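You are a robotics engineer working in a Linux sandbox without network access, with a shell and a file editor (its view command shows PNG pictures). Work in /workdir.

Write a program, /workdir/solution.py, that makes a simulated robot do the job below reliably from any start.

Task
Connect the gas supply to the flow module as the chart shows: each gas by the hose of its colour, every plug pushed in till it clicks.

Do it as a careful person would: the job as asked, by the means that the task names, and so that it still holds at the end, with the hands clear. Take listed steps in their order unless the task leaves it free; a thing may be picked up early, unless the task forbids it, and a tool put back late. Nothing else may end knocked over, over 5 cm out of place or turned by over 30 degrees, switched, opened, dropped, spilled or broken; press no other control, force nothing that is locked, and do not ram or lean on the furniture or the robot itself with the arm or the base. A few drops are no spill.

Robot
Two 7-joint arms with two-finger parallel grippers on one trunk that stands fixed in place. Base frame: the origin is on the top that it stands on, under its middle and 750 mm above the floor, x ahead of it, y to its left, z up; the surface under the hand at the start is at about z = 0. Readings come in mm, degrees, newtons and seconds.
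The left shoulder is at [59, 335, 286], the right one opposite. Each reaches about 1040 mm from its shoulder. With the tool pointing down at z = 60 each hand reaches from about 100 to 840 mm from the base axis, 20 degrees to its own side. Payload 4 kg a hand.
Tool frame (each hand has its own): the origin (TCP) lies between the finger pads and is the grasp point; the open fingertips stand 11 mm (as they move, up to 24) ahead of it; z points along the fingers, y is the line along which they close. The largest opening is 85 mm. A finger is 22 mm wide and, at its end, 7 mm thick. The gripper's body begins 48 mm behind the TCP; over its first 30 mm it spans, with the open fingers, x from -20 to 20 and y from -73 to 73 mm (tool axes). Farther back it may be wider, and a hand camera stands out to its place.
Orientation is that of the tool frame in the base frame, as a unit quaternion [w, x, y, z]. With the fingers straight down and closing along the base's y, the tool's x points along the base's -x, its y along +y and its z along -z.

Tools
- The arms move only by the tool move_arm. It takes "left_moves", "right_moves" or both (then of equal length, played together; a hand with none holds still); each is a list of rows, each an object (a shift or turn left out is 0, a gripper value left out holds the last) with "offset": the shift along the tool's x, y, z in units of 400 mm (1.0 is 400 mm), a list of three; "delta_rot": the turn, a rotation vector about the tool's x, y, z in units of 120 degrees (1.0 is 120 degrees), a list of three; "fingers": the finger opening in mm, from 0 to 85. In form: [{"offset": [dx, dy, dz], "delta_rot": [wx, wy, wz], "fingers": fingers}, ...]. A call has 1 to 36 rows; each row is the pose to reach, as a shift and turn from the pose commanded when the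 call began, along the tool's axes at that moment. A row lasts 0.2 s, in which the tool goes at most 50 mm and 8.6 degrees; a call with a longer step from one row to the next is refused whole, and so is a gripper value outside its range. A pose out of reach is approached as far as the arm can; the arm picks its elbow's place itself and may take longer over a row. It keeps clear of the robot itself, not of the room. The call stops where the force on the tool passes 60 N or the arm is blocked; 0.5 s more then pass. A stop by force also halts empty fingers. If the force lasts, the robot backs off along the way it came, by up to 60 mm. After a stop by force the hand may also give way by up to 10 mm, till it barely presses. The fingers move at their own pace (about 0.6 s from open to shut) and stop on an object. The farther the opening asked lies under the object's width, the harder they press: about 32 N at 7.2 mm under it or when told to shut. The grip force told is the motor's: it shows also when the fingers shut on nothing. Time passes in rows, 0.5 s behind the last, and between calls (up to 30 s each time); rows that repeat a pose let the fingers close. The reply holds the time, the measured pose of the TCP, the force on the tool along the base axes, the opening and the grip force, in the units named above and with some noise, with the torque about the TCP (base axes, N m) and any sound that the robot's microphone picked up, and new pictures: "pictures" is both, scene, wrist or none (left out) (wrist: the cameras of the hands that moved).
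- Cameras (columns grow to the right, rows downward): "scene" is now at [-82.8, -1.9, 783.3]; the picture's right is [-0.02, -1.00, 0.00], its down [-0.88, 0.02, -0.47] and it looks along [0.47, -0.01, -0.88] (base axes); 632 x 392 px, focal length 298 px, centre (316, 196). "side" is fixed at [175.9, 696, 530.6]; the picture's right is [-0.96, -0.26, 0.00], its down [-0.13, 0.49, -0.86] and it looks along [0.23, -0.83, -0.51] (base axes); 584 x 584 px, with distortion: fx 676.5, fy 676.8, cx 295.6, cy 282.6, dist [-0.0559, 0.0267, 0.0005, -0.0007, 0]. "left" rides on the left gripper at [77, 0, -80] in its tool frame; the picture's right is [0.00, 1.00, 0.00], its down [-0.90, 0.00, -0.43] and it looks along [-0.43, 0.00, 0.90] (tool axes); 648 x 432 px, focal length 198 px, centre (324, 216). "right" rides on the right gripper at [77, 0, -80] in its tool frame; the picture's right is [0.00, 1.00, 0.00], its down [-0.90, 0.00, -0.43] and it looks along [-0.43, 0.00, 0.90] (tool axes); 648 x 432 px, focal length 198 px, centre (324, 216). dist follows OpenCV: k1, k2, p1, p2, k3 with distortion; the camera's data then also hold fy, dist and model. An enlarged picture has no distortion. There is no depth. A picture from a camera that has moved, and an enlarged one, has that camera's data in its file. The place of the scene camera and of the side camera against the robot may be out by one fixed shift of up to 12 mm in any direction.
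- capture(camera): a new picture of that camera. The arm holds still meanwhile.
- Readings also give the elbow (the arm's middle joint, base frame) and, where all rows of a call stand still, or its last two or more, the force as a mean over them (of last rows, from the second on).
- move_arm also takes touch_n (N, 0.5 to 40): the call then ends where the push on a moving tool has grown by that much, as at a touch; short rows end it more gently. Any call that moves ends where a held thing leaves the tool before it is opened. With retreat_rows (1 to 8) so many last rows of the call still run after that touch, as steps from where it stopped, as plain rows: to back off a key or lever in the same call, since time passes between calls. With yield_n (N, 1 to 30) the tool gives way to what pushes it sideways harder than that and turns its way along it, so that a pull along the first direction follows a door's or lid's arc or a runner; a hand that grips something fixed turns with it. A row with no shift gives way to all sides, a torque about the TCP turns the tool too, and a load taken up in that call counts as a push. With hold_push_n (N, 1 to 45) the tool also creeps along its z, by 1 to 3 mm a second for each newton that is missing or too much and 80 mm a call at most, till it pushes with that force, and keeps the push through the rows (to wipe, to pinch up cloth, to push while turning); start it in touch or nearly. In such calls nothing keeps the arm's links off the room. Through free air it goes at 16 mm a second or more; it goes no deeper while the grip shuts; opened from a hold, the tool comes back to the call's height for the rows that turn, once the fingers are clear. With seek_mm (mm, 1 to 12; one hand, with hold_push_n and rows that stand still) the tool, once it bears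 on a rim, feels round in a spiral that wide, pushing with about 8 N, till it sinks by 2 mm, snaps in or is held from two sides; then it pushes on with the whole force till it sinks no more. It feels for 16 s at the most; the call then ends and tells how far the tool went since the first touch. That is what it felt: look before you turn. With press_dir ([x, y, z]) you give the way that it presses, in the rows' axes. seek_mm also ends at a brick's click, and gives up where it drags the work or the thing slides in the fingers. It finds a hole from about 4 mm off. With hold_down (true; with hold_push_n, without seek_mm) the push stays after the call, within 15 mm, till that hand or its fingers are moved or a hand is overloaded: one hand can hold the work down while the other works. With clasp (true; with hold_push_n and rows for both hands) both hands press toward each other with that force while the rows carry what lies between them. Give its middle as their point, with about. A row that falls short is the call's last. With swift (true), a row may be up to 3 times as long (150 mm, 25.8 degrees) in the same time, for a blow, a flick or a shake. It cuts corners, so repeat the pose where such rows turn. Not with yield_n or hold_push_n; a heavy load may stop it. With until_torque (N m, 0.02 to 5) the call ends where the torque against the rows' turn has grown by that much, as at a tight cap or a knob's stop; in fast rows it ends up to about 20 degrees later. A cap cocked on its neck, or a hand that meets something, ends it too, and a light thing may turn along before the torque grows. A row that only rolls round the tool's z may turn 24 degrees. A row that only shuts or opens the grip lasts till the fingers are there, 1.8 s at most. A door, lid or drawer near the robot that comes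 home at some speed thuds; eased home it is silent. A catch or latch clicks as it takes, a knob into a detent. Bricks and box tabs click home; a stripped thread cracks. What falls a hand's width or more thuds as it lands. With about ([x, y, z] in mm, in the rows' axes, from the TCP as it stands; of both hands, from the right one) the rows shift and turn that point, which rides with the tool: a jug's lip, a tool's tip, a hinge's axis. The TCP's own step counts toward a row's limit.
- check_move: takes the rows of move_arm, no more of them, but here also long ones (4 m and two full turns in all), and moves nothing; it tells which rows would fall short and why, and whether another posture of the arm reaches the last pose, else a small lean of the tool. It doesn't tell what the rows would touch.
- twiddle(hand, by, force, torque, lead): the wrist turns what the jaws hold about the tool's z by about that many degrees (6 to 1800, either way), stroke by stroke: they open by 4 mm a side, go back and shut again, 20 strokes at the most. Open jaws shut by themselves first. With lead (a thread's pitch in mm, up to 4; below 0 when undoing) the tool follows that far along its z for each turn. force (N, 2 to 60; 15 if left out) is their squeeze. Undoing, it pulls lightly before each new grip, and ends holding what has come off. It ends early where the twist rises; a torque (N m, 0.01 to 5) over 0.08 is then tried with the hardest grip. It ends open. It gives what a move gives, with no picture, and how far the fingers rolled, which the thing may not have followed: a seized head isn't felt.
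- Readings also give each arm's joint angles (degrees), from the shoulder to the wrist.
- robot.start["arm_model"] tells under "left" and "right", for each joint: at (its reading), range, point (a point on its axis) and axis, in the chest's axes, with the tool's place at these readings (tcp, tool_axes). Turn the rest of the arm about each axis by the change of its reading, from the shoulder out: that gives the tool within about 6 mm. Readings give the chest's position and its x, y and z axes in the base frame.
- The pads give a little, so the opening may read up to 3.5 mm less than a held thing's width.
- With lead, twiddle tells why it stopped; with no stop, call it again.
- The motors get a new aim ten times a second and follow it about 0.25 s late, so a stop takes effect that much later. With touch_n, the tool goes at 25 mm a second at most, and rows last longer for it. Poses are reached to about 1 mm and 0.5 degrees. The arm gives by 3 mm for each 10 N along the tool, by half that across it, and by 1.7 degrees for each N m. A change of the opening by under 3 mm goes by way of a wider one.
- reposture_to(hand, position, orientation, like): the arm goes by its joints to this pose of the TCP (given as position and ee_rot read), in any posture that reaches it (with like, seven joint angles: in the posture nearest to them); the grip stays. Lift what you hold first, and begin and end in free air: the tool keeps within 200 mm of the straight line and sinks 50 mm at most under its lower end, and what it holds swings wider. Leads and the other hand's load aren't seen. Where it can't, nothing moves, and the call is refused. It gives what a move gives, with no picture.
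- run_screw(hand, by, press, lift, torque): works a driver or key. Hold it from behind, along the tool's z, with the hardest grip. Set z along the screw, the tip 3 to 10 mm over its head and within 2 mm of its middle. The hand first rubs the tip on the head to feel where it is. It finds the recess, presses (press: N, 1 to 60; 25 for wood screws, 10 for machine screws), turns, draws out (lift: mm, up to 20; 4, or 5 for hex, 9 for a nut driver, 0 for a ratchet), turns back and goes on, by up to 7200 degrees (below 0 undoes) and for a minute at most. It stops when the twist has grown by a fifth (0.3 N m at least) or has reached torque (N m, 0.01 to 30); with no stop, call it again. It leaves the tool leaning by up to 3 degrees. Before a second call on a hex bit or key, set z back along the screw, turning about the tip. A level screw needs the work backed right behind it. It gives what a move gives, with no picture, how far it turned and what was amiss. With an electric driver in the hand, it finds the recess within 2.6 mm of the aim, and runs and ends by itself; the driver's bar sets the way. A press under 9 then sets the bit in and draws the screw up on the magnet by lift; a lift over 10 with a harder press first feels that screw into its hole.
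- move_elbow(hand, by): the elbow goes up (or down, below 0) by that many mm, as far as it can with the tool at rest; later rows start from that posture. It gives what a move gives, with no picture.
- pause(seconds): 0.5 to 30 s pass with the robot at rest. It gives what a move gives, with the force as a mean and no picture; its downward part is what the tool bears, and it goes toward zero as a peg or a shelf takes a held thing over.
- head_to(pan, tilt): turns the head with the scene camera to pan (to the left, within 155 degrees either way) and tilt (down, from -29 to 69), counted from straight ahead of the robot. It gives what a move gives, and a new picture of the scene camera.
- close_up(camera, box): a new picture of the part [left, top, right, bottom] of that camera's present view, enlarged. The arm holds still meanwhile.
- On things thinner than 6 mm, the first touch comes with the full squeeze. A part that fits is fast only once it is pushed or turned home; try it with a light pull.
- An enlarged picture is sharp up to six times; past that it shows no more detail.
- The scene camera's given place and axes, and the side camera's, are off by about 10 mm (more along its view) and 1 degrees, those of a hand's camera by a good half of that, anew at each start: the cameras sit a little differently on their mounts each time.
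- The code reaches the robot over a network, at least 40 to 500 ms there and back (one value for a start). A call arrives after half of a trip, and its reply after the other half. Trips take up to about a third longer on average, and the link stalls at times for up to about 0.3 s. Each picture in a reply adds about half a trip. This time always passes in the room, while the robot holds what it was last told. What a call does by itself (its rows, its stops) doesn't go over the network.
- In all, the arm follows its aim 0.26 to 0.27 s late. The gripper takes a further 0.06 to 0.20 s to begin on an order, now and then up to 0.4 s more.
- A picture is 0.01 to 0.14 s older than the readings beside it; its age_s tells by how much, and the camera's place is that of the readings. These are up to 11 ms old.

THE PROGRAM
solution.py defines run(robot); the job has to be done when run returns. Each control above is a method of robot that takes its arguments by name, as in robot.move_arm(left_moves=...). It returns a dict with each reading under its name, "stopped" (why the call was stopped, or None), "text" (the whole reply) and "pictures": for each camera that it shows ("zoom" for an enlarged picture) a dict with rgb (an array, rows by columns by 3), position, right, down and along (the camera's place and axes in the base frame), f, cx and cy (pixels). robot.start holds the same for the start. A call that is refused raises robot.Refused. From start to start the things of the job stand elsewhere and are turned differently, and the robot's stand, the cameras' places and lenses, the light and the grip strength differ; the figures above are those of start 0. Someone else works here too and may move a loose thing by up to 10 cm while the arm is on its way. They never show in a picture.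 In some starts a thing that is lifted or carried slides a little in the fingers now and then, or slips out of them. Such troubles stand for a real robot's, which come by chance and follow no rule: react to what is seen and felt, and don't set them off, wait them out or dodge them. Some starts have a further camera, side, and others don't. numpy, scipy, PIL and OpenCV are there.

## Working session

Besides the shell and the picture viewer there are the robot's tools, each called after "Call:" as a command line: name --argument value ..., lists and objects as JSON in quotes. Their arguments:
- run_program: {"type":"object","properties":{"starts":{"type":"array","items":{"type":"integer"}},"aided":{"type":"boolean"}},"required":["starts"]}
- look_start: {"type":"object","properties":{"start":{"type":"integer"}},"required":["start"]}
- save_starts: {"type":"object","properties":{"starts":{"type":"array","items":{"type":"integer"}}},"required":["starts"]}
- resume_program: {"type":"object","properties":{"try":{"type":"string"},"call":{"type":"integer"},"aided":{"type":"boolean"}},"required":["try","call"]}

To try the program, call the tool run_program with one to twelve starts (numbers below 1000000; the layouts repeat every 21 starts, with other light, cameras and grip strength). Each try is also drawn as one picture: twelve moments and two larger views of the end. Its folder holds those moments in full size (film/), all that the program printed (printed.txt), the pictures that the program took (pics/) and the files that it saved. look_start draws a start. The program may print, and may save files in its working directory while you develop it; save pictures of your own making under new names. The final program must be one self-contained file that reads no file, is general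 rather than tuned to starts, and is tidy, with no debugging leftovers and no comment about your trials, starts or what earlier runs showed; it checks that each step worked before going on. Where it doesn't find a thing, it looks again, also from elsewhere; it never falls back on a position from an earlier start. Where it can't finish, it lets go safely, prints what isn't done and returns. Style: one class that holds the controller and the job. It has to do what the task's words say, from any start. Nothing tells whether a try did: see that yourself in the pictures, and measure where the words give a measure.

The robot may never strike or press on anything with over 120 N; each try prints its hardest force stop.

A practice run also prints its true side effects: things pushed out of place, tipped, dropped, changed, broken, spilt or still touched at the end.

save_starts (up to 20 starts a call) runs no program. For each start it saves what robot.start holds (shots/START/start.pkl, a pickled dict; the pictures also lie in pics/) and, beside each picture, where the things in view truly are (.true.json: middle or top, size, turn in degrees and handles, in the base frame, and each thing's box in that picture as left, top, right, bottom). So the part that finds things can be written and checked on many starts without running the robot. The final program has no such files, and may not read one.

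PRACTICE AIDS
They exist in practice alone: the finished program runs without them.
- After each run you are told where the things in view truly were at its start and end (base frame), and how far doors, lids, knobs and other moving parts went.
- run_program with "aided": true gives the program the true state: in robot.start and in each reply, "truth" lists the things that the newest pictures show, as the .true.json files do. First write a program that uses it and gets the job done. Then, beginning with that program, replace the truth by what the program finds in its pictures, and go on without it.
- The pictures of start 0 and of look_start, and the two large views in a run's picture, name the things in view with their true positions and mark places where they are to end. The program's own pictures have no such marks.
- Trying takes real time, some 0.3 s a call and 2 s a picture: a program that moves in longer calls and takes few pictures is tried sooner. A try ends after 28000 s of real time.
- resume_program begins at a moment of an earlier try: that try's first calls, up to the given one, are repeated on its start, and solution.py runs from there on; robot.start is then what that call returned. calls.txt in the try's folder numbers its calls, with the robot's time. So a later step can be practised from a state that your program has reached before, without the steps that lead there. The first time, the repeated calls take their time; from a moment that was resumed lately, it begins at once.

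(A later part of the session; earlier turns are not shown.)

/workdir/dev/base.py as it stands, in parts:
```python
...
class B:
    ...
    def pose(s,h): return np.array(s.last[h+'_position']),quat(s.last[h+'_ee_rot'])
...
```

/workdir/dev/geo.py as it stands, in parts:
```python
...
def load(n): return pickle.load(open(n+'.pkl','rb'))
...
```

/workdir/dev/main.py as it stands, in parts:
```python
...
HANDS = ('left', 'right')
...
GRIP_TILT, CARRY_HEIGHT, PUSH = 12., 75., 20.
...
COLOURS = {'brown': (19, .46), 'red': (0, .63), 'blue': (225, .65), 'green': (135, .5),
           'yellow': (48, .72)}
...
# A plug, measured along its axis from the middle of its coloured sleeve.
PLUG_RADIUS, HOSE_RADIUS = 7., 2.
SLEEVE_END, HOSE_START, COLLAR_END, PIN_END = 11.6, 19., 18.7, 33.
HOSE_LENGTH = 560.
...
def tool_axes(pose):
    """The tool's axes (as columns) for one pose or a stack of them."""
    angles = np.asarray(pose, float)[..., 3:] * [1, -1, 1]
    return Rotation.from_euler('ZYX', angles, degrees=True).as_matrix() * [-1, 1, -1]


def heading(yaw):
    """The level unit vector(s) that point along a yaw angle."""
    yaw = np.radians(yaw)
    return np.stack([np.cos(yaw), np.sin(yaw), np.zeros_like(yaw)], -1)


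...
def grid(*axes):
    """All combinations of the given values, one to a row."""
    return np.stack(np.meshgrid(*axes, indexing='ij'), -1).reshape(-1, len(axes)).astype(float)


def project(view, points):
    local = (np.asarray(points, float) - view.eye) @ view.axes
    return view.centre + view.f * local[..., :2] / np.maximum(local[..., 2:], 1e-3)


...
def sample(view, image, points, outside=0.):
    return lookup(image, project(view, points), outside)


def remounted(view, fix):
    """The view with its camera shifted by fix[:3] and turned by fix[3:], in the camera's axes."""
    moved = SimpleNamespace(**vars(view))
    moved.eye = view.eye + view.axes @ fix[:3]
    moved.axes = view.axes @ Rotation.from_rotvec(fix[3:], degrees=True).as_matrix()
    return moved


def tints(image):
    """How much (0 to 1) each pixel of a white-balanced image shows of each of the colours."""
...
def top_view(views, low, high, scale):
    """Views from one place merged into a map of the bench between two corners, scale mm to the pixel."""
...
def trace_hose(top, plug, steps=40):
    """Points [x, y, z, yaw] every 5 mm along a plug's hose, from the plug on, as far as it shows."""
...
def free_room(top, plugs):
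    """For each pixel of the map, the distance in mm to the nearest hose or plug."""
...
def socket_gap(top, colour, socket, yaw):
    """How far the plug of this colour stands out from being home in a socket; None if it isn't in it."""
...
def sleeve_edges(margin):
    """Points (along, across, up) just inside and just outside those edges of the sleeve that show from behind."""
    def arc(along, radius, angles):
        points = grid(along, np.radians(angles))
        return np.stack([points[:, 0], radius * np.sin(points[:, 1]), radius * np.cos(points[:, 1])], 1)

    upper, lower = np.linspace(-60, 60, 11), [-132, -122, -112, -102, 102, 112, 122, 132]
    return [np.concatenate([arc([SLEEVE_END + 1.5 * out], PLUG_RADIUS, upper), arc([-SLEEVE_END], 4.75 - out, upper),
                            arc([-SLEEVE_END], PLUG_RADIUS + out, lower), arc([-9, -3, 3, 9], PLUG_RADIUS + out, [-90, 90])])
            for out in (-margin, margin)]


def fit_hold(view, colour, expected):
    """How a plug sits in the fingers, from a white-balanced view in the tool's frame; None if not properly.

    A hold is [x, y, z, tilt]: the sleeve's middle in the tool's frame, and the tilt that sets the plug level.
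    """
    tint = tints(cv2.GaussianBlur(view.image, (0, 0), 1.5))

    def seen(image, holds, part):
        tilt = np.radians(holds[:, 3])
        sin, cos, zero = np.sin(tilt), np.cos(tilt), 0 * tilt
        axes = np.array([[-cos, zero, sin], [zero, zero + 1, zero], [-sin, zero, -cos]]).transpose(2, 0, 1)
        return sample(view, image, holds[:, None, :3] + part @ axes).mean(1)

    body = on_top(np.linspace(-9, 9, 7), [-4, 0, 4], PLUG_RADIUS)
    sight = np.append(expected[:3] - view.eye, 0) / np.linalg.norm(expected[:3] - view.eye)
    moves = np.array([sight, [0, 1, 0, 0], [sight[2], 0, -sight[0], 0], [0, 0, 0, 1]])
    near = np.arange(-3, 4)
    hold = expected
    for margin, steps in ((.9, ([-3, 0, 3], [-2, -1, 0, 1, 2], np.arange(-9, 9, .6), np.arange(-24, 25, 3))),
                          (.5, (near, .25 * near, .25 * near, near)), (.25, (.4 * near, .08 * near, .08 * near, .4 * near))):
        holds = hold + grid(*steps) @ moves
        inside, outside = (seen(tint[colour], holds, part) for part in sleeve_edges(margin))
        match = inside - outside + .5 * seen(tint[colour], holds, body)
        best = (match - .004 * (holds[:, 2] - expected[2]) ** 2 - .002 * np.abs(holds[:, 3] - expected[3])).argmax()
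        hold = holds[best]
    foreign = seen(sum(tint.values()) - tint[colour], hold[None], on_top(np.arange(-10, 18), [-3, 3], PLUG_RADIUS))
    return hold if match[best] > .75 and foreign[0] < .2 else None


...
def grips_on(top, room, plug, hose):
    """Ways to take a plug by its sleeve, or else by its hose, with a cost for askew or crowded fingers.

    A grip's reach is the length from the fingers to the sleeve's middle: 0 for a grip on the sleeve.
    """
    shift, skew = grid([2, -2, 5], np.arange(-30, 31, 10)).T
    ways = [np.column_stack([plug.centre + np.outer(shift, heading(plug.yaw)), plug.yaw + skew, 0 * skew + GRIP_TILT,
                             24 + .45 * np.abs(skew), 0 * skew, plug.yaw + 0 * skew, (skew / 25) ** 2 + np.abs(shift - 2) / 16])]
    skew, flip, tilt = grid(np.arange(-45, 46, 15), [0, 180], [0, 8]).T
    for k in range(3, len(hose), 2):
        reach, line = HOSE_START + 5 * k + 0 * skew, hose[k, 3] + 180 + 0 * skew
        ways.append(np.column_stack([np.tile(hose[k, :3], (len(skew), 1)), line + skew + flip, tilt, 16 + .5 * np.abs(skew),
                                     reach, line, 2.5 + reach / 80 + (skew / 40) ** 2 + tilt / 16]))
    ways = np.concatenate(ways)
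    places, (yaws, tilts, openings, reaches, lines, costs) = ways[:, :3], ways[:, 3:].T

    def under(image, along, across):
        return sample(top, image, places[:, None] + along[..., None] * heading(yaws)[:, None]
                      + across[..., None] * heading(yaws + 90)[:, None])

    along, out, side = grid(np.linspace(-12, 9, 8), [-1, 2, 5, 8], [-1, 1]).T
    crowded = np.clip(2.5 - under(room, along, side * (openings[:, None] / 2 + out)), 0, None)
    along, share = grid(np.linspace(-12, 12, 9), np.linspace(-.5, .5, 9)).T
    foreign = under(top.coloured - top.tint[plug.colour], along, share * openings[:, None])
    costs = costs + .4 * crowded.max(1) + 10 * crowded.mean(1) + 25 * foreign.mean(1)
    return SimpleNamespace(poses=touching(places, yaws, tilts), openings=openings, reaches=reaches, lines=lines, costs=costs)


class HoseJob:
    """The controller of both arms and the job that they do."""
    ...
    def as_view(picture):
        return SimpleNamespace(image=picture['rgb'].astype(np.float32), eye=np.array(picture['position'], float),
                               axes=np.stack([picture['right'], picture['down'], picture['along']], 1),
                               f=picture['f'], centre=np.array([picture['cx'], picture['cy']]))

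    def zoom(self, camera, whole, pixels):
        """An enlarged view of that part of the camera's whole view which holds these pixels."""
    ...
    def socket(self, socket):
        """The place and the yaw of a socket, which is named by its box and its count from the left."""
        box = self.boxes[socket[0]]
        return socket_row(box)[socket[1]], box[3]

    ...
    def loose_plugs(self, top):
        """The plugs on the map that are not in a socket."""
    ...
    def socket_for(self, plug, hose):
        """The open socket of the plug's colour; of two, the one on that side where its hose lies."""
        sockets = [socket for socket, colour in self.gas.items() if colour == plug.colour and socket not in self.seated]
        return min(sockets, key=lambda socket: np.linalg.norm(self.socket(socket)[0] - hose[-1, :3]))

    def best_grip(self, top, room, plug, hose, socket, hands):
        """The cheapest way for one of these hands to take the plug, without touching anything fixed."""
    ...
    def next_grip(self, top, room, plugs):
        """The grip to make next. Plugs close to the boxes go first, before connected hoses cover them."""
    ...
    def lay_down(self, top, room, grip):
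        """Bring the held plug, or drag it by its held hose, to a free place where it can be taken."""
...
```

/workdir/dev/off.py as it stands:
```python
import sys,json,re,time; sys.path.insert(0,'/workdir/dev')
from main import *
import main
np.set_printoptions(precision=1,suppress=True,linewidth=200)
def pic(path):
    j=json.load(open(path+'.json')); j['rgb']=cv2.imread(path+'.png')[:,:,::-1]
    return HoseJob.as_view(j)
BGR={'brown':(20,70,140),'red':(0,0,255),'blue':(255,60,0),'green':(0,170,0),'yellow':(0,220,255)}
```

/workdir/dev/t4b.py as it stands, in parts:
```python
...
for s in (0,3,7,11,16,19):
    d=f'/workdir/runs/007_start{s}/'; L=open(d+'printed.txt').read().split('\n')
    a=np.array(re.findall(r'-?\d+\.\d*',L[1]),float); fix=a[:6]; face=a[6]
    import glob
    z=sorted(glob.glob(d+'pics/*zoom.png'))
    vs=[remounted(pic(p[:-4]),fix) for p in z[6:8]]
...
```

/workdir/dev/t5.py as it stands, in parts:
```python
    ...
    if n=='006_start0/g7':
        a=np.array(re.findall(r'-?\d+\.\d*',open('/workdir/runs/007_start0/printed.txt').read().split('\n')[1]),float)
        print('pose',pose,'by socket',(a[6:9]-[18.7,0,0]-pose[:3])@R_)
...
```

View /tmp/a.png

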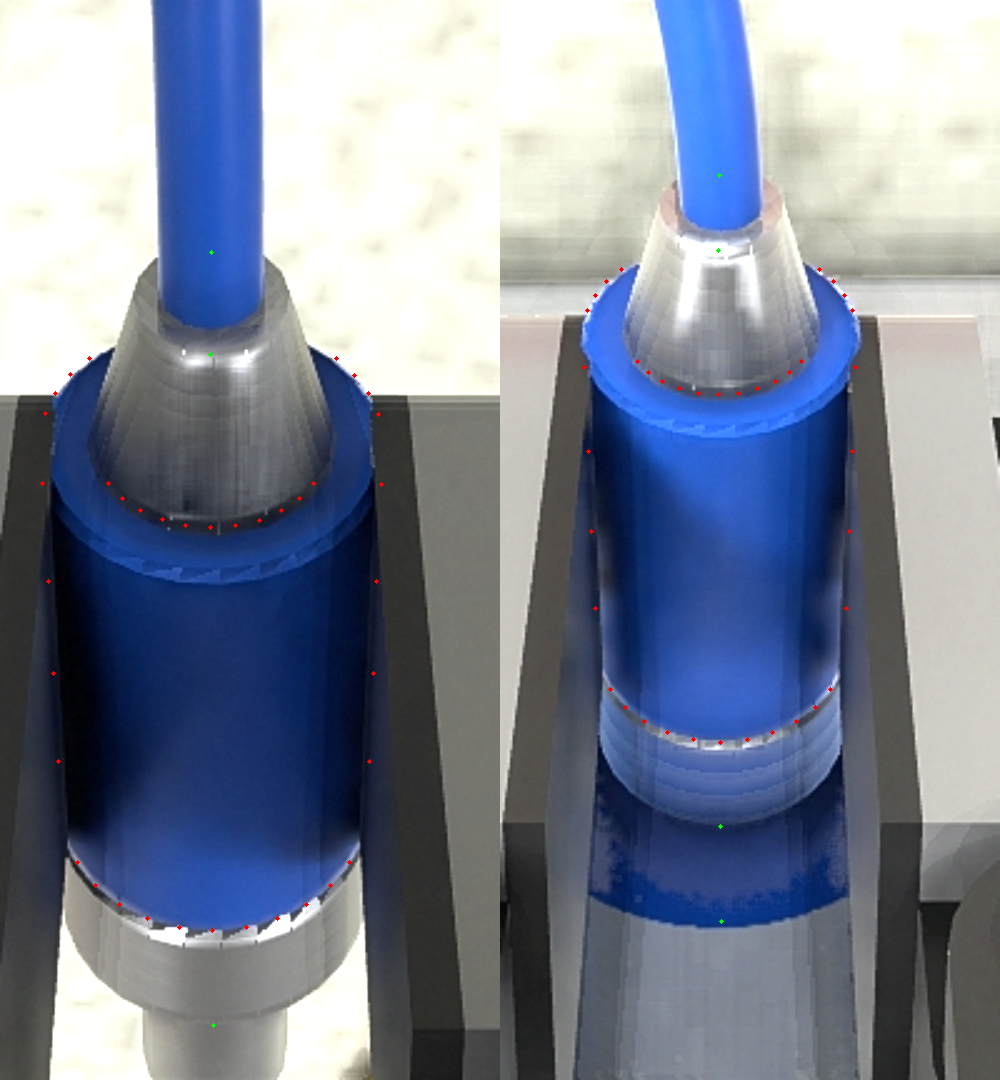

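```bash
cd /workdir/dev && cat > t6.py <<'E'
from off import *
import pickle
st=pickle.load(open('/workdir/shots/0/start.pkl','rb'))
class R: start=st
j=HoseJob(R); fix=np.array([1.14,-.74,-1.56,.54,.22,-.12]); lens=remounted(j.lens['left'],fix)
np.set_printoptions(precision=2)
def arc(along, radius, angles):
    p=grid(along,np.radians(angles)); return np.stack([p[:,0],radius*np.sin(p[:,1]),radius*np.cos(p[:,1])],1)
for n,h in [('005_start0/g3',[-.3,1.1,20.3,12]),('005_start0/g6',[-.3,1.1,20.3,12]),('006_start0/g7',[-.55,1.1,20.5,8.4])]:
    p=pickle.load(open(f'/workdir/runs/{n}.pkl','rb')); v=j.as_view(p)
    v.eye,v.axes=lens.eye,lens.axes; v.image=v.image/np.array([1.02,1.04,.94])/np.percentile(v.image,75)
    print(n,fit_hold(v,'blue',np.array([0,0,20.2,12.])))
    h=np.array(h); h[1]=fit_hold(v,'blue',h)[1]
    T=tints(cv2.GaussianBlur(v.image,(0,0),1.5))['blue']
    t=np.radians(h[3]); A=np.array([[-np.cos(t),0,np.sin(t)],[0,1,0],[-np.sin(t),0,-np.cos(t)]])
    f=lambda P: sample(v,T,h[:3]+P@A).mean()
    up=np.linspace(-60,60,11); lo=[-132,-122,-112,-102,102,112,122,132]
    for name,xs,g in (('side',np.arange(6.2,7.4,.1),lambda x:arc([-9,-3,3,9],x,[-90,90])),('rim',np.arange(6.2,7.4,.1),lambda x:arc([-11.6],x,lo)),('cone',np.arange(4,5.6,.13),lambda x:arc([-11.6],x,up)),('end',np.arange(10.5,13,.2),lambda x:arc([x],6.75,up))):
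        print('  ',name,' '.join(f'{x:.1f}:{f(g(x)):.2f}' for x in xs))
E
python t6.py
```

```text
005_start0/g3 [-3.44  1.26 22.86 11.8 ]
   side 6.2:0.66 6.3:0.65 6.4:0.68 6.5:0.70 6.6:0.71 6.7:0.74 6.8:0.75 6.9:0.66 7.0:0.57 7.1:0.50 7.2:0.46 7.3:0.41 7.4:0.34
   rim 6.2:0.03 6.3:0.00 6.4:0.00 6.5:0.00 6.6:0.00 6.7:0.00 6.8:0.00 6.9:0.00 7.0:0.00 7.1:0.00 7.2:0.00 7.3:0.00 7.4:0.00
   cone 4.0:0.09 4.1:0.12 4.3:0.14 4.4:0.17 4.5:0.21 4.6:0.27 4.8:0.32 4.9:0.37 5.0:0.41 5.2:0.42 5.3:0.43 5.4:0.45 5.6:0.53
   end 10.5:1.00 10.7:1.00 10.9:1.00 11.1:1.00 11.3:1.00 11.5:1.00 11.7:1.00 11.9:1.00 12.1:0.99 12.3:0.97 12.5:0.94 12.7:0.87 12.9:0.62
005_start0/g6 [-3.44  1.25 22.86 10.8 ]
   side 6.2:1.00 6.3:1.00 6.4:1.00 6.5:0.95 6.6:0.80 6.7:0.67 6.8:0.62 6.9:0.59 7.0:0.56 7.1:0.47 7.2:0.41 7.3:0.37 7.4:0.32
   rim 6.2:0.06 6.3:0.01 6.4:0.00 6.5:0.00 6.6:0.00 6.7:0.00 6.8:0.00 6.9:0.00 7.0:0.00 7.1:0.00 7.2:0.00 7.3:0.00 7.4:0.00
   cone 4.0:0.15 4.1:0.17 4.3:0.19 4.4:0.22 4.5:0.27 4.6:0.34 4.8:0.42 4.9:0.48 5.0:0.50 5.2:0.51 5.3:0.52 5.4:0.58 5.6:0.69
   end 10.5:1.00 10.7:1.00 10.9:1.00 11.1:1.00 11.3:1.00 11.5:1.00 11.7:1.00 11.9:1.00 12.1:1.00 12.3:1.00 12.5:0.99 12.7:0.93 12.9:0.65
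006_start0/g7 [-2.53  1.36 22.54  7.8 ]
   side 6.2:1.00 6.3:1.00 6.4:1.00 6.5:0.98 6.6:0.97 6.7:0.94 6.8:0.87 6.9:0.73 7.0:0.59 7.1:0.53 7.2:0.47 7.3:0.39 7.4:0.33
   rim 6.2:0.77 6.3:0.63 6.4:0.46 6.5:0.31 6.6:0.16 6.7:0.06 6.8:0.01 6.9:0.00 7.0:0.00 7.1:0.00 7.2:0.00 7.3:0.00 7.4:0.00
   cone 4.0:0.02 4.1:0.03 4.3:0.03 4.4:0.04 4.5:0.07 4.6:0.12 4.8:0.23 4.9:0.41 5.0:0.62 5.2:0.85 5.3:0.99 5.4:1.00 5.6:1.00
   end 10.5:1.00 10.7:1.00 10.9:1.00 11.1:0.99 11.3:0.99 11.5:0.98 11.7:0.98 11.9:0.89 12.1:0.68 12.3:0.50 12.5:0.45 12.7:0.53 12.9:0.68
```

```bash
cd /workdir/dev && cat > t6.py <<'E'
from off import *
import pickle
from scipy.optimize import minimize
st=pickle.load(open('/workdir/shots/0/start.pkl','rb'))
class R: start=st
j=HoseJob(R); fix=np.array([1.14,-.74,-1.56,.54,.22,-.12]); lens=remounted(j.lens['left'],fix)
np.set_printoptions(precision=2)
def arc(along, radius, angles):
    p=grid(along,np.radians(angles)); return np.stack([p[:,0],radius*np.sin(p[:,1]),radius*np.cos(p[:,1])],1)
up=np.linspace(-60,60,11); lo=[-132,-122,-112,-102,102,112,122,132]
for n,h in [('005_start0/g2',[-.3,1.1,20.3,12]),('005_start0/g3',[-.3,1.1,20.3,12]),('005_start0/g6',[-.3,1.1,20.3,11.5]),('006_start0/g7',[-.55,1.1,20.5,8.4]),('006_start0/g8',[-.55,1.1,20.5,8.4])]:
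    p=pickle.load(open(f'/workdir/runs/{n}.pkl','rb')); v=j.as_view(p)
    v.eye,v.axes=lens.eye,lens.axes; v.image=v.image/np.array([1.02,1.04,.94])/np.percentile(v.image,75)
    T=tints(cv2.GaussianBlur(v.image,(0,0),1.5))['blue']
    t=np.radians(h[3]); A=np.array([[-np.cos(t),0,np.sin(t)],[0,1,0],[-np.sin(t),0,-np.cos(t)]])
    def cost(q,m):
        f=lambda P: sample(v,T,np.array([q[0],q[1],h[2]])+P@A).mean()
        e=lambda o: f(arc([q[2]+1.5*o],q[3],up))+f(arc([-11.6],q[4]-o,up))+f(arc([-11.6],q[3]+o,lo))
        return e(m)-e(-m)
    q=np.array([-1,1.3,11.6,6.8,4.75])
    for m in (.6,.3,.15): q=minimize(cost,q,args=(m,),method='Nelder-Mead',options=dict(initial_simplex=q+np.vstack([np.zeros(5),np.eye(5)*.4]))).x
    print(n,q,cost(q,.15))
E
python t6.py
```

```text
005_start0/g2 [-1.43  1.37 11.65  6.67  4.79] -1.9300199
005_start0/g3 [-1.68  1.36 11.33  6.67  4.46] -2.0581207
005_start0/g6 [-1.49  1.28 11.58  6.61  4.65] -1.8779837
006_start0/g7 [-1.26  1.36 11.02  6.88  4.37] -1.7444581
006_start0/g8 [-1.21  1.37 11.18  6.79  4.45] -1.9667675
```

```bash
cd /workdir/dev && python - <<'E'
s=open('main.py').read()
old=s[s.index("    upper, lower = np.linspace(-60, 60, 11)"):s.index("def fit_hold(")]
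s=s.replace(old,'''    upper, lower = np.linspace(-60, 60, 11), [-132, -122, -112, -102, -95, 95, 102, 112, 122, 132]
    return [np.concatenate([arc([SLEEVE_END + 1.5 * out], SLEEVE_RADIUS, upper), arc([-SLEEVE_END], CONE_RADIUS - out, upper),
                            arc([-SLEEVE_END], SLEEVE_RADIUS + out, lower)]) for out in (-margin, margin)]


''')
s=s.replace("PLUG_RADIUS, HOSE_RADIUS = 7., 2.","PLUG_RADIUS, SLEEVE_RADIUS, CONE_RADIUS, HOSE_RADIUS = 7., 6.7, 4.55, 2.")
s=s.replace("= 11.6, 19., 18.7, 33.","= 11.4, 19., 18.5, 33.")
s=s.replace("match - .004 * (holds[:, 2]","match - .008 * (holds[:, 2]")
open('main.py','w').write(s)
E
python t5.py
cat > dbg.py <<'E'


# ---- development logging (not part of the final program)
import pickle as _pk, time as _t
np.set_printoptions(precision=1, suppress=True, linewidth=220)
_L = open('log.txt', 'w', buffering=1); _N = [0]; _J = [None]
def _log(*a):
    j = _J[0]; print(f"[{j.reading['clock']:.0f}]" if j else '', *a, file=_L)
def _g(g):
    return None if g is None else f"{g.plug.colour} at {g.plug.centre[:2]} yaw {g.plug.yaw:.0f} sc {g.plug.score:.2f} -> {g.socket} {g.hand} reach {g.reach:.0f} pose {g.pose} open {g.opening:.0f} cost {g.cost:.2f}"
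def _save(name, im):
    _N[0] += 1; n = f'd{_N[0]:03d}_{name}.jpg'; cv2.imwrite(n, im); return n
def _map(top, plugs, g):
    im = np.clip(top.image[:, :, ::-1] * 150, 0, 255).astype(np.uint8).copy()
    for p in plugs:
        cv2.arrowedLine(im, project(top, p.centre).astype(int), project(top, p.centre + 33 * heading(p.yaw)).astype(int), (255, 0, 255), 1, tipLength=.3)
    if g is not None:
        for s in (1, -1):
            c = grid([-11, 11], [s * g.opening / 2, s * (g.opening / 2 + 7)], [23.6])[[0, 1, 3, 2]] @ tool_axes(g.pose).T + g.pose[:3]
            cv2.polylines(im, [project(top, c).astype(np.int32)], True, (255, 255, 255), 1)
    return im
def _wrap(name, after):
    f = getattr(HoseJob, name)
    def w(self, *a, **k):
        _J[0] = self; r = f(self, *a, **k); after(self, r, *a, **k); return r
    setattr(HoseJob, name, w)
def _play(s, r, paths, **k):
    R = s.reading
    if not r or R.get('heard'):
        _log('   play', 'ok' if r else 'STOP', str(R['stopped'])[:110], 'heard', R.get('heard'), {h: (s.aim[h] - p[-1]) for h, p in paths.items()}, {h: R[h + '_ft_force'] for h in paths})
    for h in paths:
        if abs(R[h + '_joint angles'][6]) > 168 or R[h + '_joint angles'][5] < 0: _log('   joints', h, R[h + '_joint angles'])
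_wrap('play', _play)
_wrap('calibrate', lambda s, r, h: _log('calibrate', h, r, s.fix[h], s.boxes_seen_by.get(h, np.zeros(1)).ravel()))
_wrap('prepare', lambda s, r: _log('prepare', r, [c for _, c in sorted(s.gas.items())]))
_wrap('next_grip', lambda s, r, top, room, plugs: _log(f'NEXT seated {len(s.seated)} loose {len(plugs)}', _g(r), _save('map', _map(top, plugs, r))))
_wrap('map_round', lambda s, r, *a: setattr(s, '_top', r))
_wrap('refined', lambda s, r, g: _log(' refined', _g(r), _save('near', _map(s._top, [r.plug] if r else [], r))))
_wrap('touch_down', lambda s, r, p: _log(' touch', round(r, 1)))
_wrap('take', lambda s, r, g: _log(' take', r, s.width))
_wrap('in_reach', lambda s, r, *a: r or _log(' NOT in reach', a))
_wrap('hold_seen', lambda s, r, c, e: _log(' hold', r, 'exp', e, 'w', s.width))
_wrap('push', lambda s, r, yaw, f, **k: _log(' push', r, k, s.reading.get(f'the {s.hand} tool went since the first touch'), s.aim[s.hand]))
_wrap('insert', lambda s, r, c, so, h: _log(' INSERT', c, so, r))
_wrap('lay_down', lambda s, r, *a: _log(' LAID', s.aim[s.hand]))
_wrap('press_home', lambda s, r, so, g: _log(' PRESS', so, g))
_wrap('inspect', lambda s, r, i: _log(' INSPECT', i, r, [None if g is None else round(float(g), 1) for g in (socket_gap(s._top, s.gas[i, k], *s.socket((i, k))) for k in range(5))], _save('insp', _map(s._top, [], None))))
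_wrap('survey', lambda s, r, *a: _log('survey gaps', {f'{so[0]}{so[1]}': None if g is None else round(float(g), 1) for so in sorted(s.seated) for g in [socket_gap(r, s.gas[so], *s.socket(so))]}))
E
cat > t7.py <<'E'
from off import *
import pickle,glob
exec(open('dbg.py').read().replace("open('log.txt', 'w', buffering=1)","sys.stdout").replace("f'd{_N[0]:03d}","f'/tmp/d{_N[0]:03d}"))
for s in (0,3,7,11,16,19):
    class R: start=pickle.load(open(f'/workdir/shots/{s}/start.pkl','rb'))
    j=HoseJob(R); j.hand='left'
    d=f'/workdir/runs/007_start{s}/'; a=np.array(re.findall(r'-?\d+\.\d*',open(d+'printed.txt').read().split('\n')[1]),float)
    j.boxes_seen_by={h:a[6:14].reshape(2,4) for h in HANDS}
    for k,c in enumerate(COLOURS): j.gas[0,k]=j.gas[1,(1,3,0,4,2)[k]]=c
    vs=[remounted(pic(p[:-4]),a[:6]) for p in sorted(glob.glob(d+'pics/*zoom.png'))[6:8]]
    t=time.time(); top=top_view(vs,(-20,-520),(a[6]+40,520),1.); plugs=j.loose_plugs(top); room=free_room(top,plugs); g=j.next_grip(top,room,plugs); print(round(time.time()-t,1))
    if s in (0,16,7):
      for p in plugs:
        h=trace_hose(top,p); print('     ',_g(j.best_grip(top,room,p,h,j.socket_for(p,h),HANDS)))
    j.hand=g.hand; j.aim[g.hand]=g.pose; j.move=lambda *a,**k: print('  move',a); j.let_go=lambda:0; j.touch_down=lambda p:0
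    j.lay_down(top,room,g)
E
python t7.py 2>&1 | cut -c1-200
```

```text
005_start0/g2 0.0016 [-0.89  1.4  20.52 11.6 ] 0.15
005_start0/g3 0.0015 [-1.14  1.4  20.83 11.2 ] 0.13
005_start0/g6 0.0013 [-1.14  1.31 20.83 11.  ] 0.13
005_start0/g7 0.0021 [ 7.23  1.43 20.    2.4 ] 0.13
005_start0/g8 0.0006 [ 7.47  1.42 19.68  2.6 ] 0.13
006_start0/g7 0.001 [ 0.2   1.42 20.1   8.  ] 0.13
pose [403.3  154.7   60.8   -0.08   8.37   1.04] by socket [-0.55  1.69 20.53]
006_start0/g8 0.0011 [-0.    1.42 20.2   7.8 ] 0.13
[0] NEXT seated 0 loose 10 green at [374.6 -13.5] yaw -107 sc 1.67 -> (0, 3) right reach 84 pose [361.9  60.7  23.6 -28.8   0.    0. ] open 24 cost 0.66 /tmp/d001_map.jpg
1.1
      brown at [ 367.6 -207.5] yaw 82 sc 1.64 -> (1, 1) left reach 114 pose [ 360.4 -320.9   23.6   86.1    0.     0. ] open 16 cost 4.90
      brown at [ 325.6 -206.5] yaw 84 sc 1.62 -> (1, 1) left reach 0 pose [ 325.  -212.4   25.4   84.    12.     0. ] open 24 cost 2.25
      red at [378.4 113.1] yaw -93 sc 1.67 -> (0, 1) left reach -0 pose [380.5 114.4  25.4 237.   12.    0. ] open 38 cost inf
      red at [338.6 115.5] yaw -91 sc 1.65 -> (0, 1) right reach 0 pose [338.8 121.4  25.4 -91.2  12.    0. ] open 24 cost 1.43
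      blue at [315.  -89.5] yaw 108 sc 1.66 -> (1, 0) left reach 0 pose [315.6 -91.3  25.4 108.   12.    0. ] open 24 cost 0.36
      blue at [ 276.4 -103.1] yaw 100 sc 1.66 -> (1, 0) left reach 0 pose [ 276.7 -105.    25.4   99.6   12.     0. ] open 24 cost 0.33
      green at [374.6 -13.5] yaw -107 sc 1.67 -> (0, 3) right reach 84 pose [361.9  60.7  23.6 -28.8   0.    0. ] open 24 cost 3.99
      green at [410.6 -26.9] yaw -104 sc 1.66 -> (0, 3) right reach 114 pose [362.3  59.4  23.6 -21.9   0.    0. ] open 24 cost 4.34
      yellow at [192.4 -42.5] yaw -109 sc 1.66 -> (0, 4) right reach 0 pose [ 193.1  -40.7   25.4 -109.2   12.     0. ] open 24 cost 0.56
      yellow at [154.6 -29.7] yaw -109 sc 1.65 -> (0, 4) right reach 0 pose [ 155.3  -27.9   25.4 -109.2   12.     0. ] open 24 cost 0.56
  move (array([361.9,  60.7,  45.6, -28.8,   0. ,   0. ]), array([235. ,  45. ,  45.6,  -7.7,   0. ,   0. ]))
  move (array([361.9,  60.7,  24.6, -28.8,   0. ,   0. ]),)
[0]  LAID [361.9  60.7  23.6 -28.8   0.    0. ]
[0] NEXT seated 0 loose 10 green at [416.3 -60.1] yaw -66 sc 1.57 -> (0, 3) right reach 0 pose [414.4 -59.1  25.4 -46.   12.    0. ] open 33 cost -1.97 /tmp/d002_map.jpg
1.0
  move (array([414.4, -59.1,  93.4, -46. ,  12. ,   0. ]), array([351.1, -75. ,  93.4,   0. ,  12. ,   0. ]))
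  move (array([414.4, -59.1,  26.4, -46. ,  12. ,   0. ]),)
[0]  LAID [414.4 -59.1  25.4 -46.   12.    0. ]
[0] NEXT seated 0 loose 10 blue at [ 353.2 -155.5] yaw 62 sc 1.67 -> (1, 0) left reach 0 pose [ 352.3 -157.2   25.4   61.8   12.     0. ] open 24 cost 0.45 /tmp/d003_map.jpg
0.9
      brown at [ 268.6 -212.5] yaw 56 sc 1.61 -> (1, 1) left reach 114 pose [ 221.5 -315.7   23.6   69.3    0.     0. ] open 16 cost 4.16
      brown at [ 234.6 -203.5] yaw 58 sc 1.60 -> (1, 1) left reach 0 pose [ 235.2 -202.6   25.4   58.2   12.     0. ] open 24 cost 1.08
      red at [331.6  20.9] yaw -84 sc 1.64 -> (0, 1) right reach 0 pose [331.4  22.8  25.4 -84.   12.    0. ] open 24 cost 0.48
      red at [372.   25.9] yaw -81 sc 1.62 -> (0, 1) left reach 114 pose [360.  139.   23.6  90.    0.    0. ] open 16 cost 4.72
      blue at [ 353.2 -155.5] yaw 62 sc 1.67 -> (1, 0) left reach 0 pose [ 352.3 -157.2   25.4   61.8   12.     0. ] open 24 cost 0.21
      blue at [ 312.  -128.1] yaw 54 sc 1.67 -> (1, 0) left reach 0 pose [ 310.9 -129.6   25.4   54.    12.     0. ] open 24 cost 0.18
      green at [166.6 -99.5] yaw -74 sc 1.61 -> (0, 3) right reach 0 pose [166.  -97.7  25.4 -73.8  12.    0. ] open 24 cost 0.45
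      green at [204.2 -90.1] yaw -75 sc 1.60 -> (0, 3) right reach 0 pose [203.7 -88.3  25.4 -75.   12.    0. ] open 24 cost 0.45
      yellow at [149.6   4.1] yaw -60 sc 1.63 -> (0, 4) right reach -0 pose [149.9   6.2  25.4 -80.   12.    0. ] open 33 cost 2.25
      yellow at [116.6 -16.1] yaw -56 sc 1.60 -> (0, 4) left reach 34 pose [100.3  11.2  24.9 149.7   8.    0. ] open 31 cost 5.18
  move (array([ 352.3, -157.2,   93.4,   61.8,   12. ,    0. ]), array([ 351.1, -240. ,   93.4,   -0. ,   12. ,    0. ]))
  move (array([ 352.3, -157.2,   26.4,   61.8,   12. ,    0. ]),)
[0]  LAID [ 352.3 -157.2   25.4   61.8   12.     0. ]
[0] NEXT seated 0 loose 10 blue at [ 287.8 -146.1] yaw 59 sc 1.64 -> (1, 0) left reach 0 pose [ 286.8 -147.7   25.4   58.8   12.     0. ] open 24 cost 0.65 /tmp/d004_map.jpg
1.0
  move (array([ 286.8, -147.7,   93.4,   58.8,   12. ,    0. ]), array([ 171.1, -150. ,   93.4,    0. ,   12. ,    0. ]))
  move (array([ 286.8, -147.7,   26.4,   58.8,   12. ,    0. ]),)
[0]  LAID [ 286.8 -147.7   25.4   58.8   12.     0. ]
[0] NEXT seated 0 loose 10 blue at [ 348.4 -103.9] yaw 84 sc 1.68 -> (1, 0) left reach 0 pose [ 348.2 -105.8   25.4   84.    12.     0. ] open 24 cost 0.54 /tmp/d005_map.jpg
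1.1
      brown at [ 234.  -114.9] yaw 86 sc 1.64 -> (1, 1) left reach 0 pose [ 233.9 -116.8   25.4   85.8   12.     0. ] open 24 cost 0.29
      brown at [ 194.  -111.5] yaw 84 sc 1.62 -> (1, 1) left reach 0 pose [ 193.8 -113.4   25.4   84.    12.     0. ] open 24 cost 0.28
      red at [349.6  72.5] yaw -79 sc 1.67 -> (0, 1) right reach 0 pose [349.2  74.4  25.4 -78.6  12.    0. ] open 24 cost 0.46
      red at [386.   81.1] yaw -72 sc 1.64 -> (0, 1) left reach 114 pose [351.2 189.5  23.6 103.5   0.    0. ] open 16 cost 4.33
      blue at [ 389.  -106.9] yaw 85 sc 1.69 -> (1, 0) left reach 174 pose [ 376.6 -281.7   24.9   31.2    8.     0. ] open 38 cost 8.58
      blue at [ 348.4 -103.9] yaw 84 sc 1.68 -> (1, 0) left reach 0 pose [ 348.2 -105.8   25.4   84.    12.     0. ] open 24 cost 0.28
      green at [272.4 -10.5] yaw -94 sc 1.64 -> (0, 3) right reach 0 pose [272.5  -8.6  25.4 -93.6  12.    0. ] open 24 cost 0.51
      green at [234.6 -17.1] yaw -93 sc 1.64 -> (0, 3) right reach 0 pose [234.7 -15.2  25.4 -93.   12.    0. ] open 24 cost 0.51
      yellow at [116.6  -1.5] yaw -80 sc 1.60 -> (0, 4) left reach 104 pose [ 98.5 100.6  23.6  95.1   0.    0. ] open 16 cost 4.12
      yellow at [77.  -9.5] yaw -81 sc 1.58 -> (0, 4) right reach 84 pose [  62.8   75.5   24.9 -100.5    8.     0. ] open 24 cost 5.37
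  move (array([ 348.2, -105.8,   93.4,   84. ,   12. ,    0. ]), array([ 276.1, -135. ,   93.4,    0. ,   12. ,    0. ]))
  move (array([ 348.2, -105.8,   26.4,   84. ,   12. ,    0. ]),)
[0]  LAID [ 348.2 -105.8   25.4   84.    12.     0. ]
[0] NEXT seated 0 loose 10 blue at [ 369.2 -138.1] yaw 76 sc 1.65 -> (1, 0) left reach 0 pose [ 368.7 -139.9   25.4   75.6   12.     0. ] open 24 cost 0.64 /tmp/d006_map.jpg
1.2
  move (array([ 368.7, -139.9,   93.4,   75.6,   12. ,    0. ]), array([366.1, -75. ,  93.4,   0. ,  12. ,   0. ]))
  move (array([ 368.7, -139.9,   26.4,   75.6,   12. ,    0. ]),)
[0]  LAID [ 368.7 -139.9   25.4   75.6   12.     0. ]
```

```bash
cd /workdir/dev && python - <<'E'
s=open('main.py').read()
old=s[s.index("    shift, skew = grid([2, -2, 5]"):s.index("    for k in range(3, len(hose), 2):")]
s=s.replace(old,'''    shift, skew, tilt = grid([2, -2, 5], np.arange(-50, 51, 10), [GRIP_TILT, 20]).T
    ways = [np.column_stack([plug.centre + np.outer(shift, heading(plug.yaw)), plug.yaw + skew, tilt, 24 + .45 * np.abs(skew),
                             0 * skew, plug.yaw + 0 * skew, (skew / 28) ** 2 + np.abs(shift - 2) / 16 + (tilt - GRIP_TILT) / 16])]
    skew, flip, tilt = grid(np.arange(-60, 61, 15), [0, 180], [0, 8, 16]).T
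''')
open('main.py','w').write(s)
E
python t7.py 2>&1 | grep -E "NEXT|inf|red at .3[78]|blue at . 389" | cut -c1-200; cat main.py dbg.py > ../solution.py
```

```text
[0] NEXT seated 0 loose 10 green at [374.6 -13.5] yaw -107 sc 1.67 -> (0, 3) right reach 84 pose [361.9  60.7  23.6 -28.8   0.    0. ] open 24 cost 0.66 /tmp/d001_map.jpg
      red at [378.4 113.1] yaw -93 sc 1.67 -> (0, 1) right reach 0 pose [373.3 115.8  25.9 -43.   20.    0. ] open 46 cost 4.64
[0] NEXT seated 0 loose 10 green at [416.3 -60.1] yaw -66 sc 1.57 -> (0, 3) right reach 0 pose [413.2 -56.2  25.9 -56.   20.    0. ] open 28 cost -2.11 /tmp/d002_map.jpg
[0] NEXT seated 0 loose 10 red at [372.   25.9] yaw -81 sc 1.62 -> (0, 1) right reach 0 pose [368.   29.3  25.9 -51.   20.    0. ] open 38 cost -0.83 /tmp/d003_map.jpg
      red at [372.   25.9] yaw -81 sc 1.62 -> (0, 1) right reach 0 pose [368.   29.3  25.9 -51.   20.    0. ] open 38 cost 2.49
[0] NEXT seated 0 loose 10 red at [383.4 104.5] yaw -65 sc 1.63 -> (0, 1) right reach 0 pose [378.6 106.6  25.9 -34.8  20.    0. ] open 38 cost -1.17 /tmp/d004_map.jpg
[0] NEXT seated 0 loose 10 red at [386.   81.1] yaw -72 sc 1.64 -> (0, 1) right reach 0 pose [380.8  82.9  25.9 -32.   20.    0. ] open 42 cost -0.39 /tmp/d005_map.jpg
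      red at [386.   81.1] yaw -72 sc 1.64 -> (0, 1) right reach 0 pose [380.8  82.9  25.9 -32.   20.    0. ] open 42 cost 2.98
      blue at [ 389.  -106.9] yaw 85 sc 1.69 -> (1, 0) left reach -0 pose [ 383.2 -112.9   25.9   35.2   20.     0. ] open 46 cost 4.80
[0] NEXT seated 0 loose 10 blue at [ 369.2 -138.1] yaw 76 sc 1.65 -> (1, 0) left reach 0 pose [ 368.7 -139.9   25.4   75.6   12.     0. ] open 24 cost 0.64 /tmp/d006_map.jpg
```

Call:
run_program --starts '[7,16]'

```text
start 7: the program ran to its end; ended at 1662 s after 1173 calls; force stops 0; side effects: none; picture: runs/008_start7/film.png
truly, at the start (base frame, mm): brown hose middle [188.0, -350.0, 4.0]; brown hose plug middle [238.0, -198.0, 7.0], turned -29.0 degrees; brown hose plug middle [273.0, -207.0, 7.0], turned -31.0 degrees; red hose middle [333.0, 178.0, 3.0]; red hose plug middle [333.0, 14.0, 7.0], turned -173.0 degrees; red hose plug middle [373.0, 19.0, 7.0], turned 7.0 degrees; blue hose middle [249.0, -274.0, 3.0]; blue hose plug middle [316.0, -123.0, 7.0], turned -31.0 degrees; blue hose plug middle [356.0, -150.0, 7.0], turned 152.0 degrees; green hose middle [147.0, 56.0, 3.0]; green hose plug middle [167.0, -107.0, 7.0], turned 14.0 degrees; green hose plug middle [205.0, -97.0, 7.0], turned -167.0 degrees; yellow hose middle [52.0, 128.0, 3.0]; yellow hose plug middle [118.0, -22.0, 7.0], turned -149.0 degrees; yellow hose plug middle [153.0, -1.0, 7.0], turned -149.0 degrees
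truly, at the end (base frame, mm): brown hose middle [281.0, -6.0, 16.0]; brown hose plug middle [413.0, 197.0, 40.0], turned -95.0 degrees; brown hose plug middle [373.0, -190.0, 7.0], turned 105.0 degrees; red hose middle [311.0, -53.0, 18.0]; red hose plug middle [413.0, -271.0, 40.0], turned -91.0 degrees; red hose plug middle [413.0, 151.0, 40.0], turned 93.0 degrees; blue hose middle [298.0, -30.0, 18.0]; blue hose plug middle [413.0, 105.0, 40.0], turned -83.0 degrees; blue hose plug middle [413.0, -133.0, 40.0], turned 90.0 degrees; green hose middle [268.0, -61.0, 19.0]; green hose plug middle [413.0, 59.0, 40.0], turned 90.0 degrees; green hose plug middle [343.0, -239.0, 7.0], turned 35.0 degrees; yellow hose middle [273.0, -77.0, 12.0]; yellow hose plug middle [413.0, -225.0, 40.0], turned -91.0 degrees; yellow hose plug middle [413.0, 13.0, 40.0], turned -97.0 degrees; red banded collection tube middle [358.0, -615.0, 48.0], turned -90.0 degrees
Not done: not connected: brown to inlet 2, green to inlet 5.

start 16: the program ran to its end; ended at 695 s after 483 calls; force stops 0; side effects: none; picture: runs/008_start16/film.png
truly, at the start (base frame, mm): brown hose middle [200.0, -267.0, 3.0]; brown hose plug middle [194.0, -103.0, 7.0], turned -5.0 degrees; brown hose plug middle [234.0, -107.0, 7.0], turned 173.0 degrees; red hose middle [321.0, 227.0, 3.0]; red hose plug middle [351.0, 68.0, 7.0], turned 9.0 degrees; red hose plug middle [389.0, 77.0, 7.0], turned 20.0 degrees; blue hose middle [358.0, -259.0, 3.0]; blue hose plug middle [349.0, -96.0, 7.0], turned -4.0 degrees; blue hose plug middle [389.0, -99.0, 7.0], turned 176.0 degrees; green hose middle [265.0, 143.0, 4.0]; green hose plug middle [234.0, -23.0, 7.0], turned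 -5.0 degrees; green hose plug middle [272.0, -16.0, 7.0], turned -3.0 degrees; yellow hose middle [65.0, 148.0, 3.0]; yellow hose plug middle [117.0, -7.0, 7.0], turned -169.0 degrees
truly, at the end (base frame, mm): brown hose middle [286.0, 81.0, 19.0]; brown hose plug middle [413.0, 247.0, 40.0], turned -97.0 degrees; brown hose plug middle [413.0, -128.0, 40.0], turned -54.0 degrees; red hose middle [298.0, -6.0, 17.0]; red hose plug middle [413.0, -220.0, 40.0], turned 92.0 degrees; red hose plug middle [413.0, 201.0, 40.0], turned -92.0 degrees; blue hose middle [305.0, 19.0, 19.0]; blue hose plug middle [413.0, -83.0, 40.0], turned -82.0 degrees; blue hose plug middle [413.0, 155.0, 40.0], turned 91.0 degrees; green hose middle [288.0, -59.0, 18.0]; green hose plug middle [413.0, -267.0, 40.0], turned 69.0 degrees; green hose plug middle [413.0, 109.0, 40.0], turned 91.0 degrees; yellow hose middle [265.0, -64.0, 15.0]; yellow hose plug middle [413.0, -175.0, 40.0], turned -95.0 degrees; yellow hose plug middle [413.0, 63.0, 40.0], turned -103.0 degrees; red banded collection tube middle [358.0, -565.0, 48.0], turned -90.0 degrees
All five hoses are connected.
```

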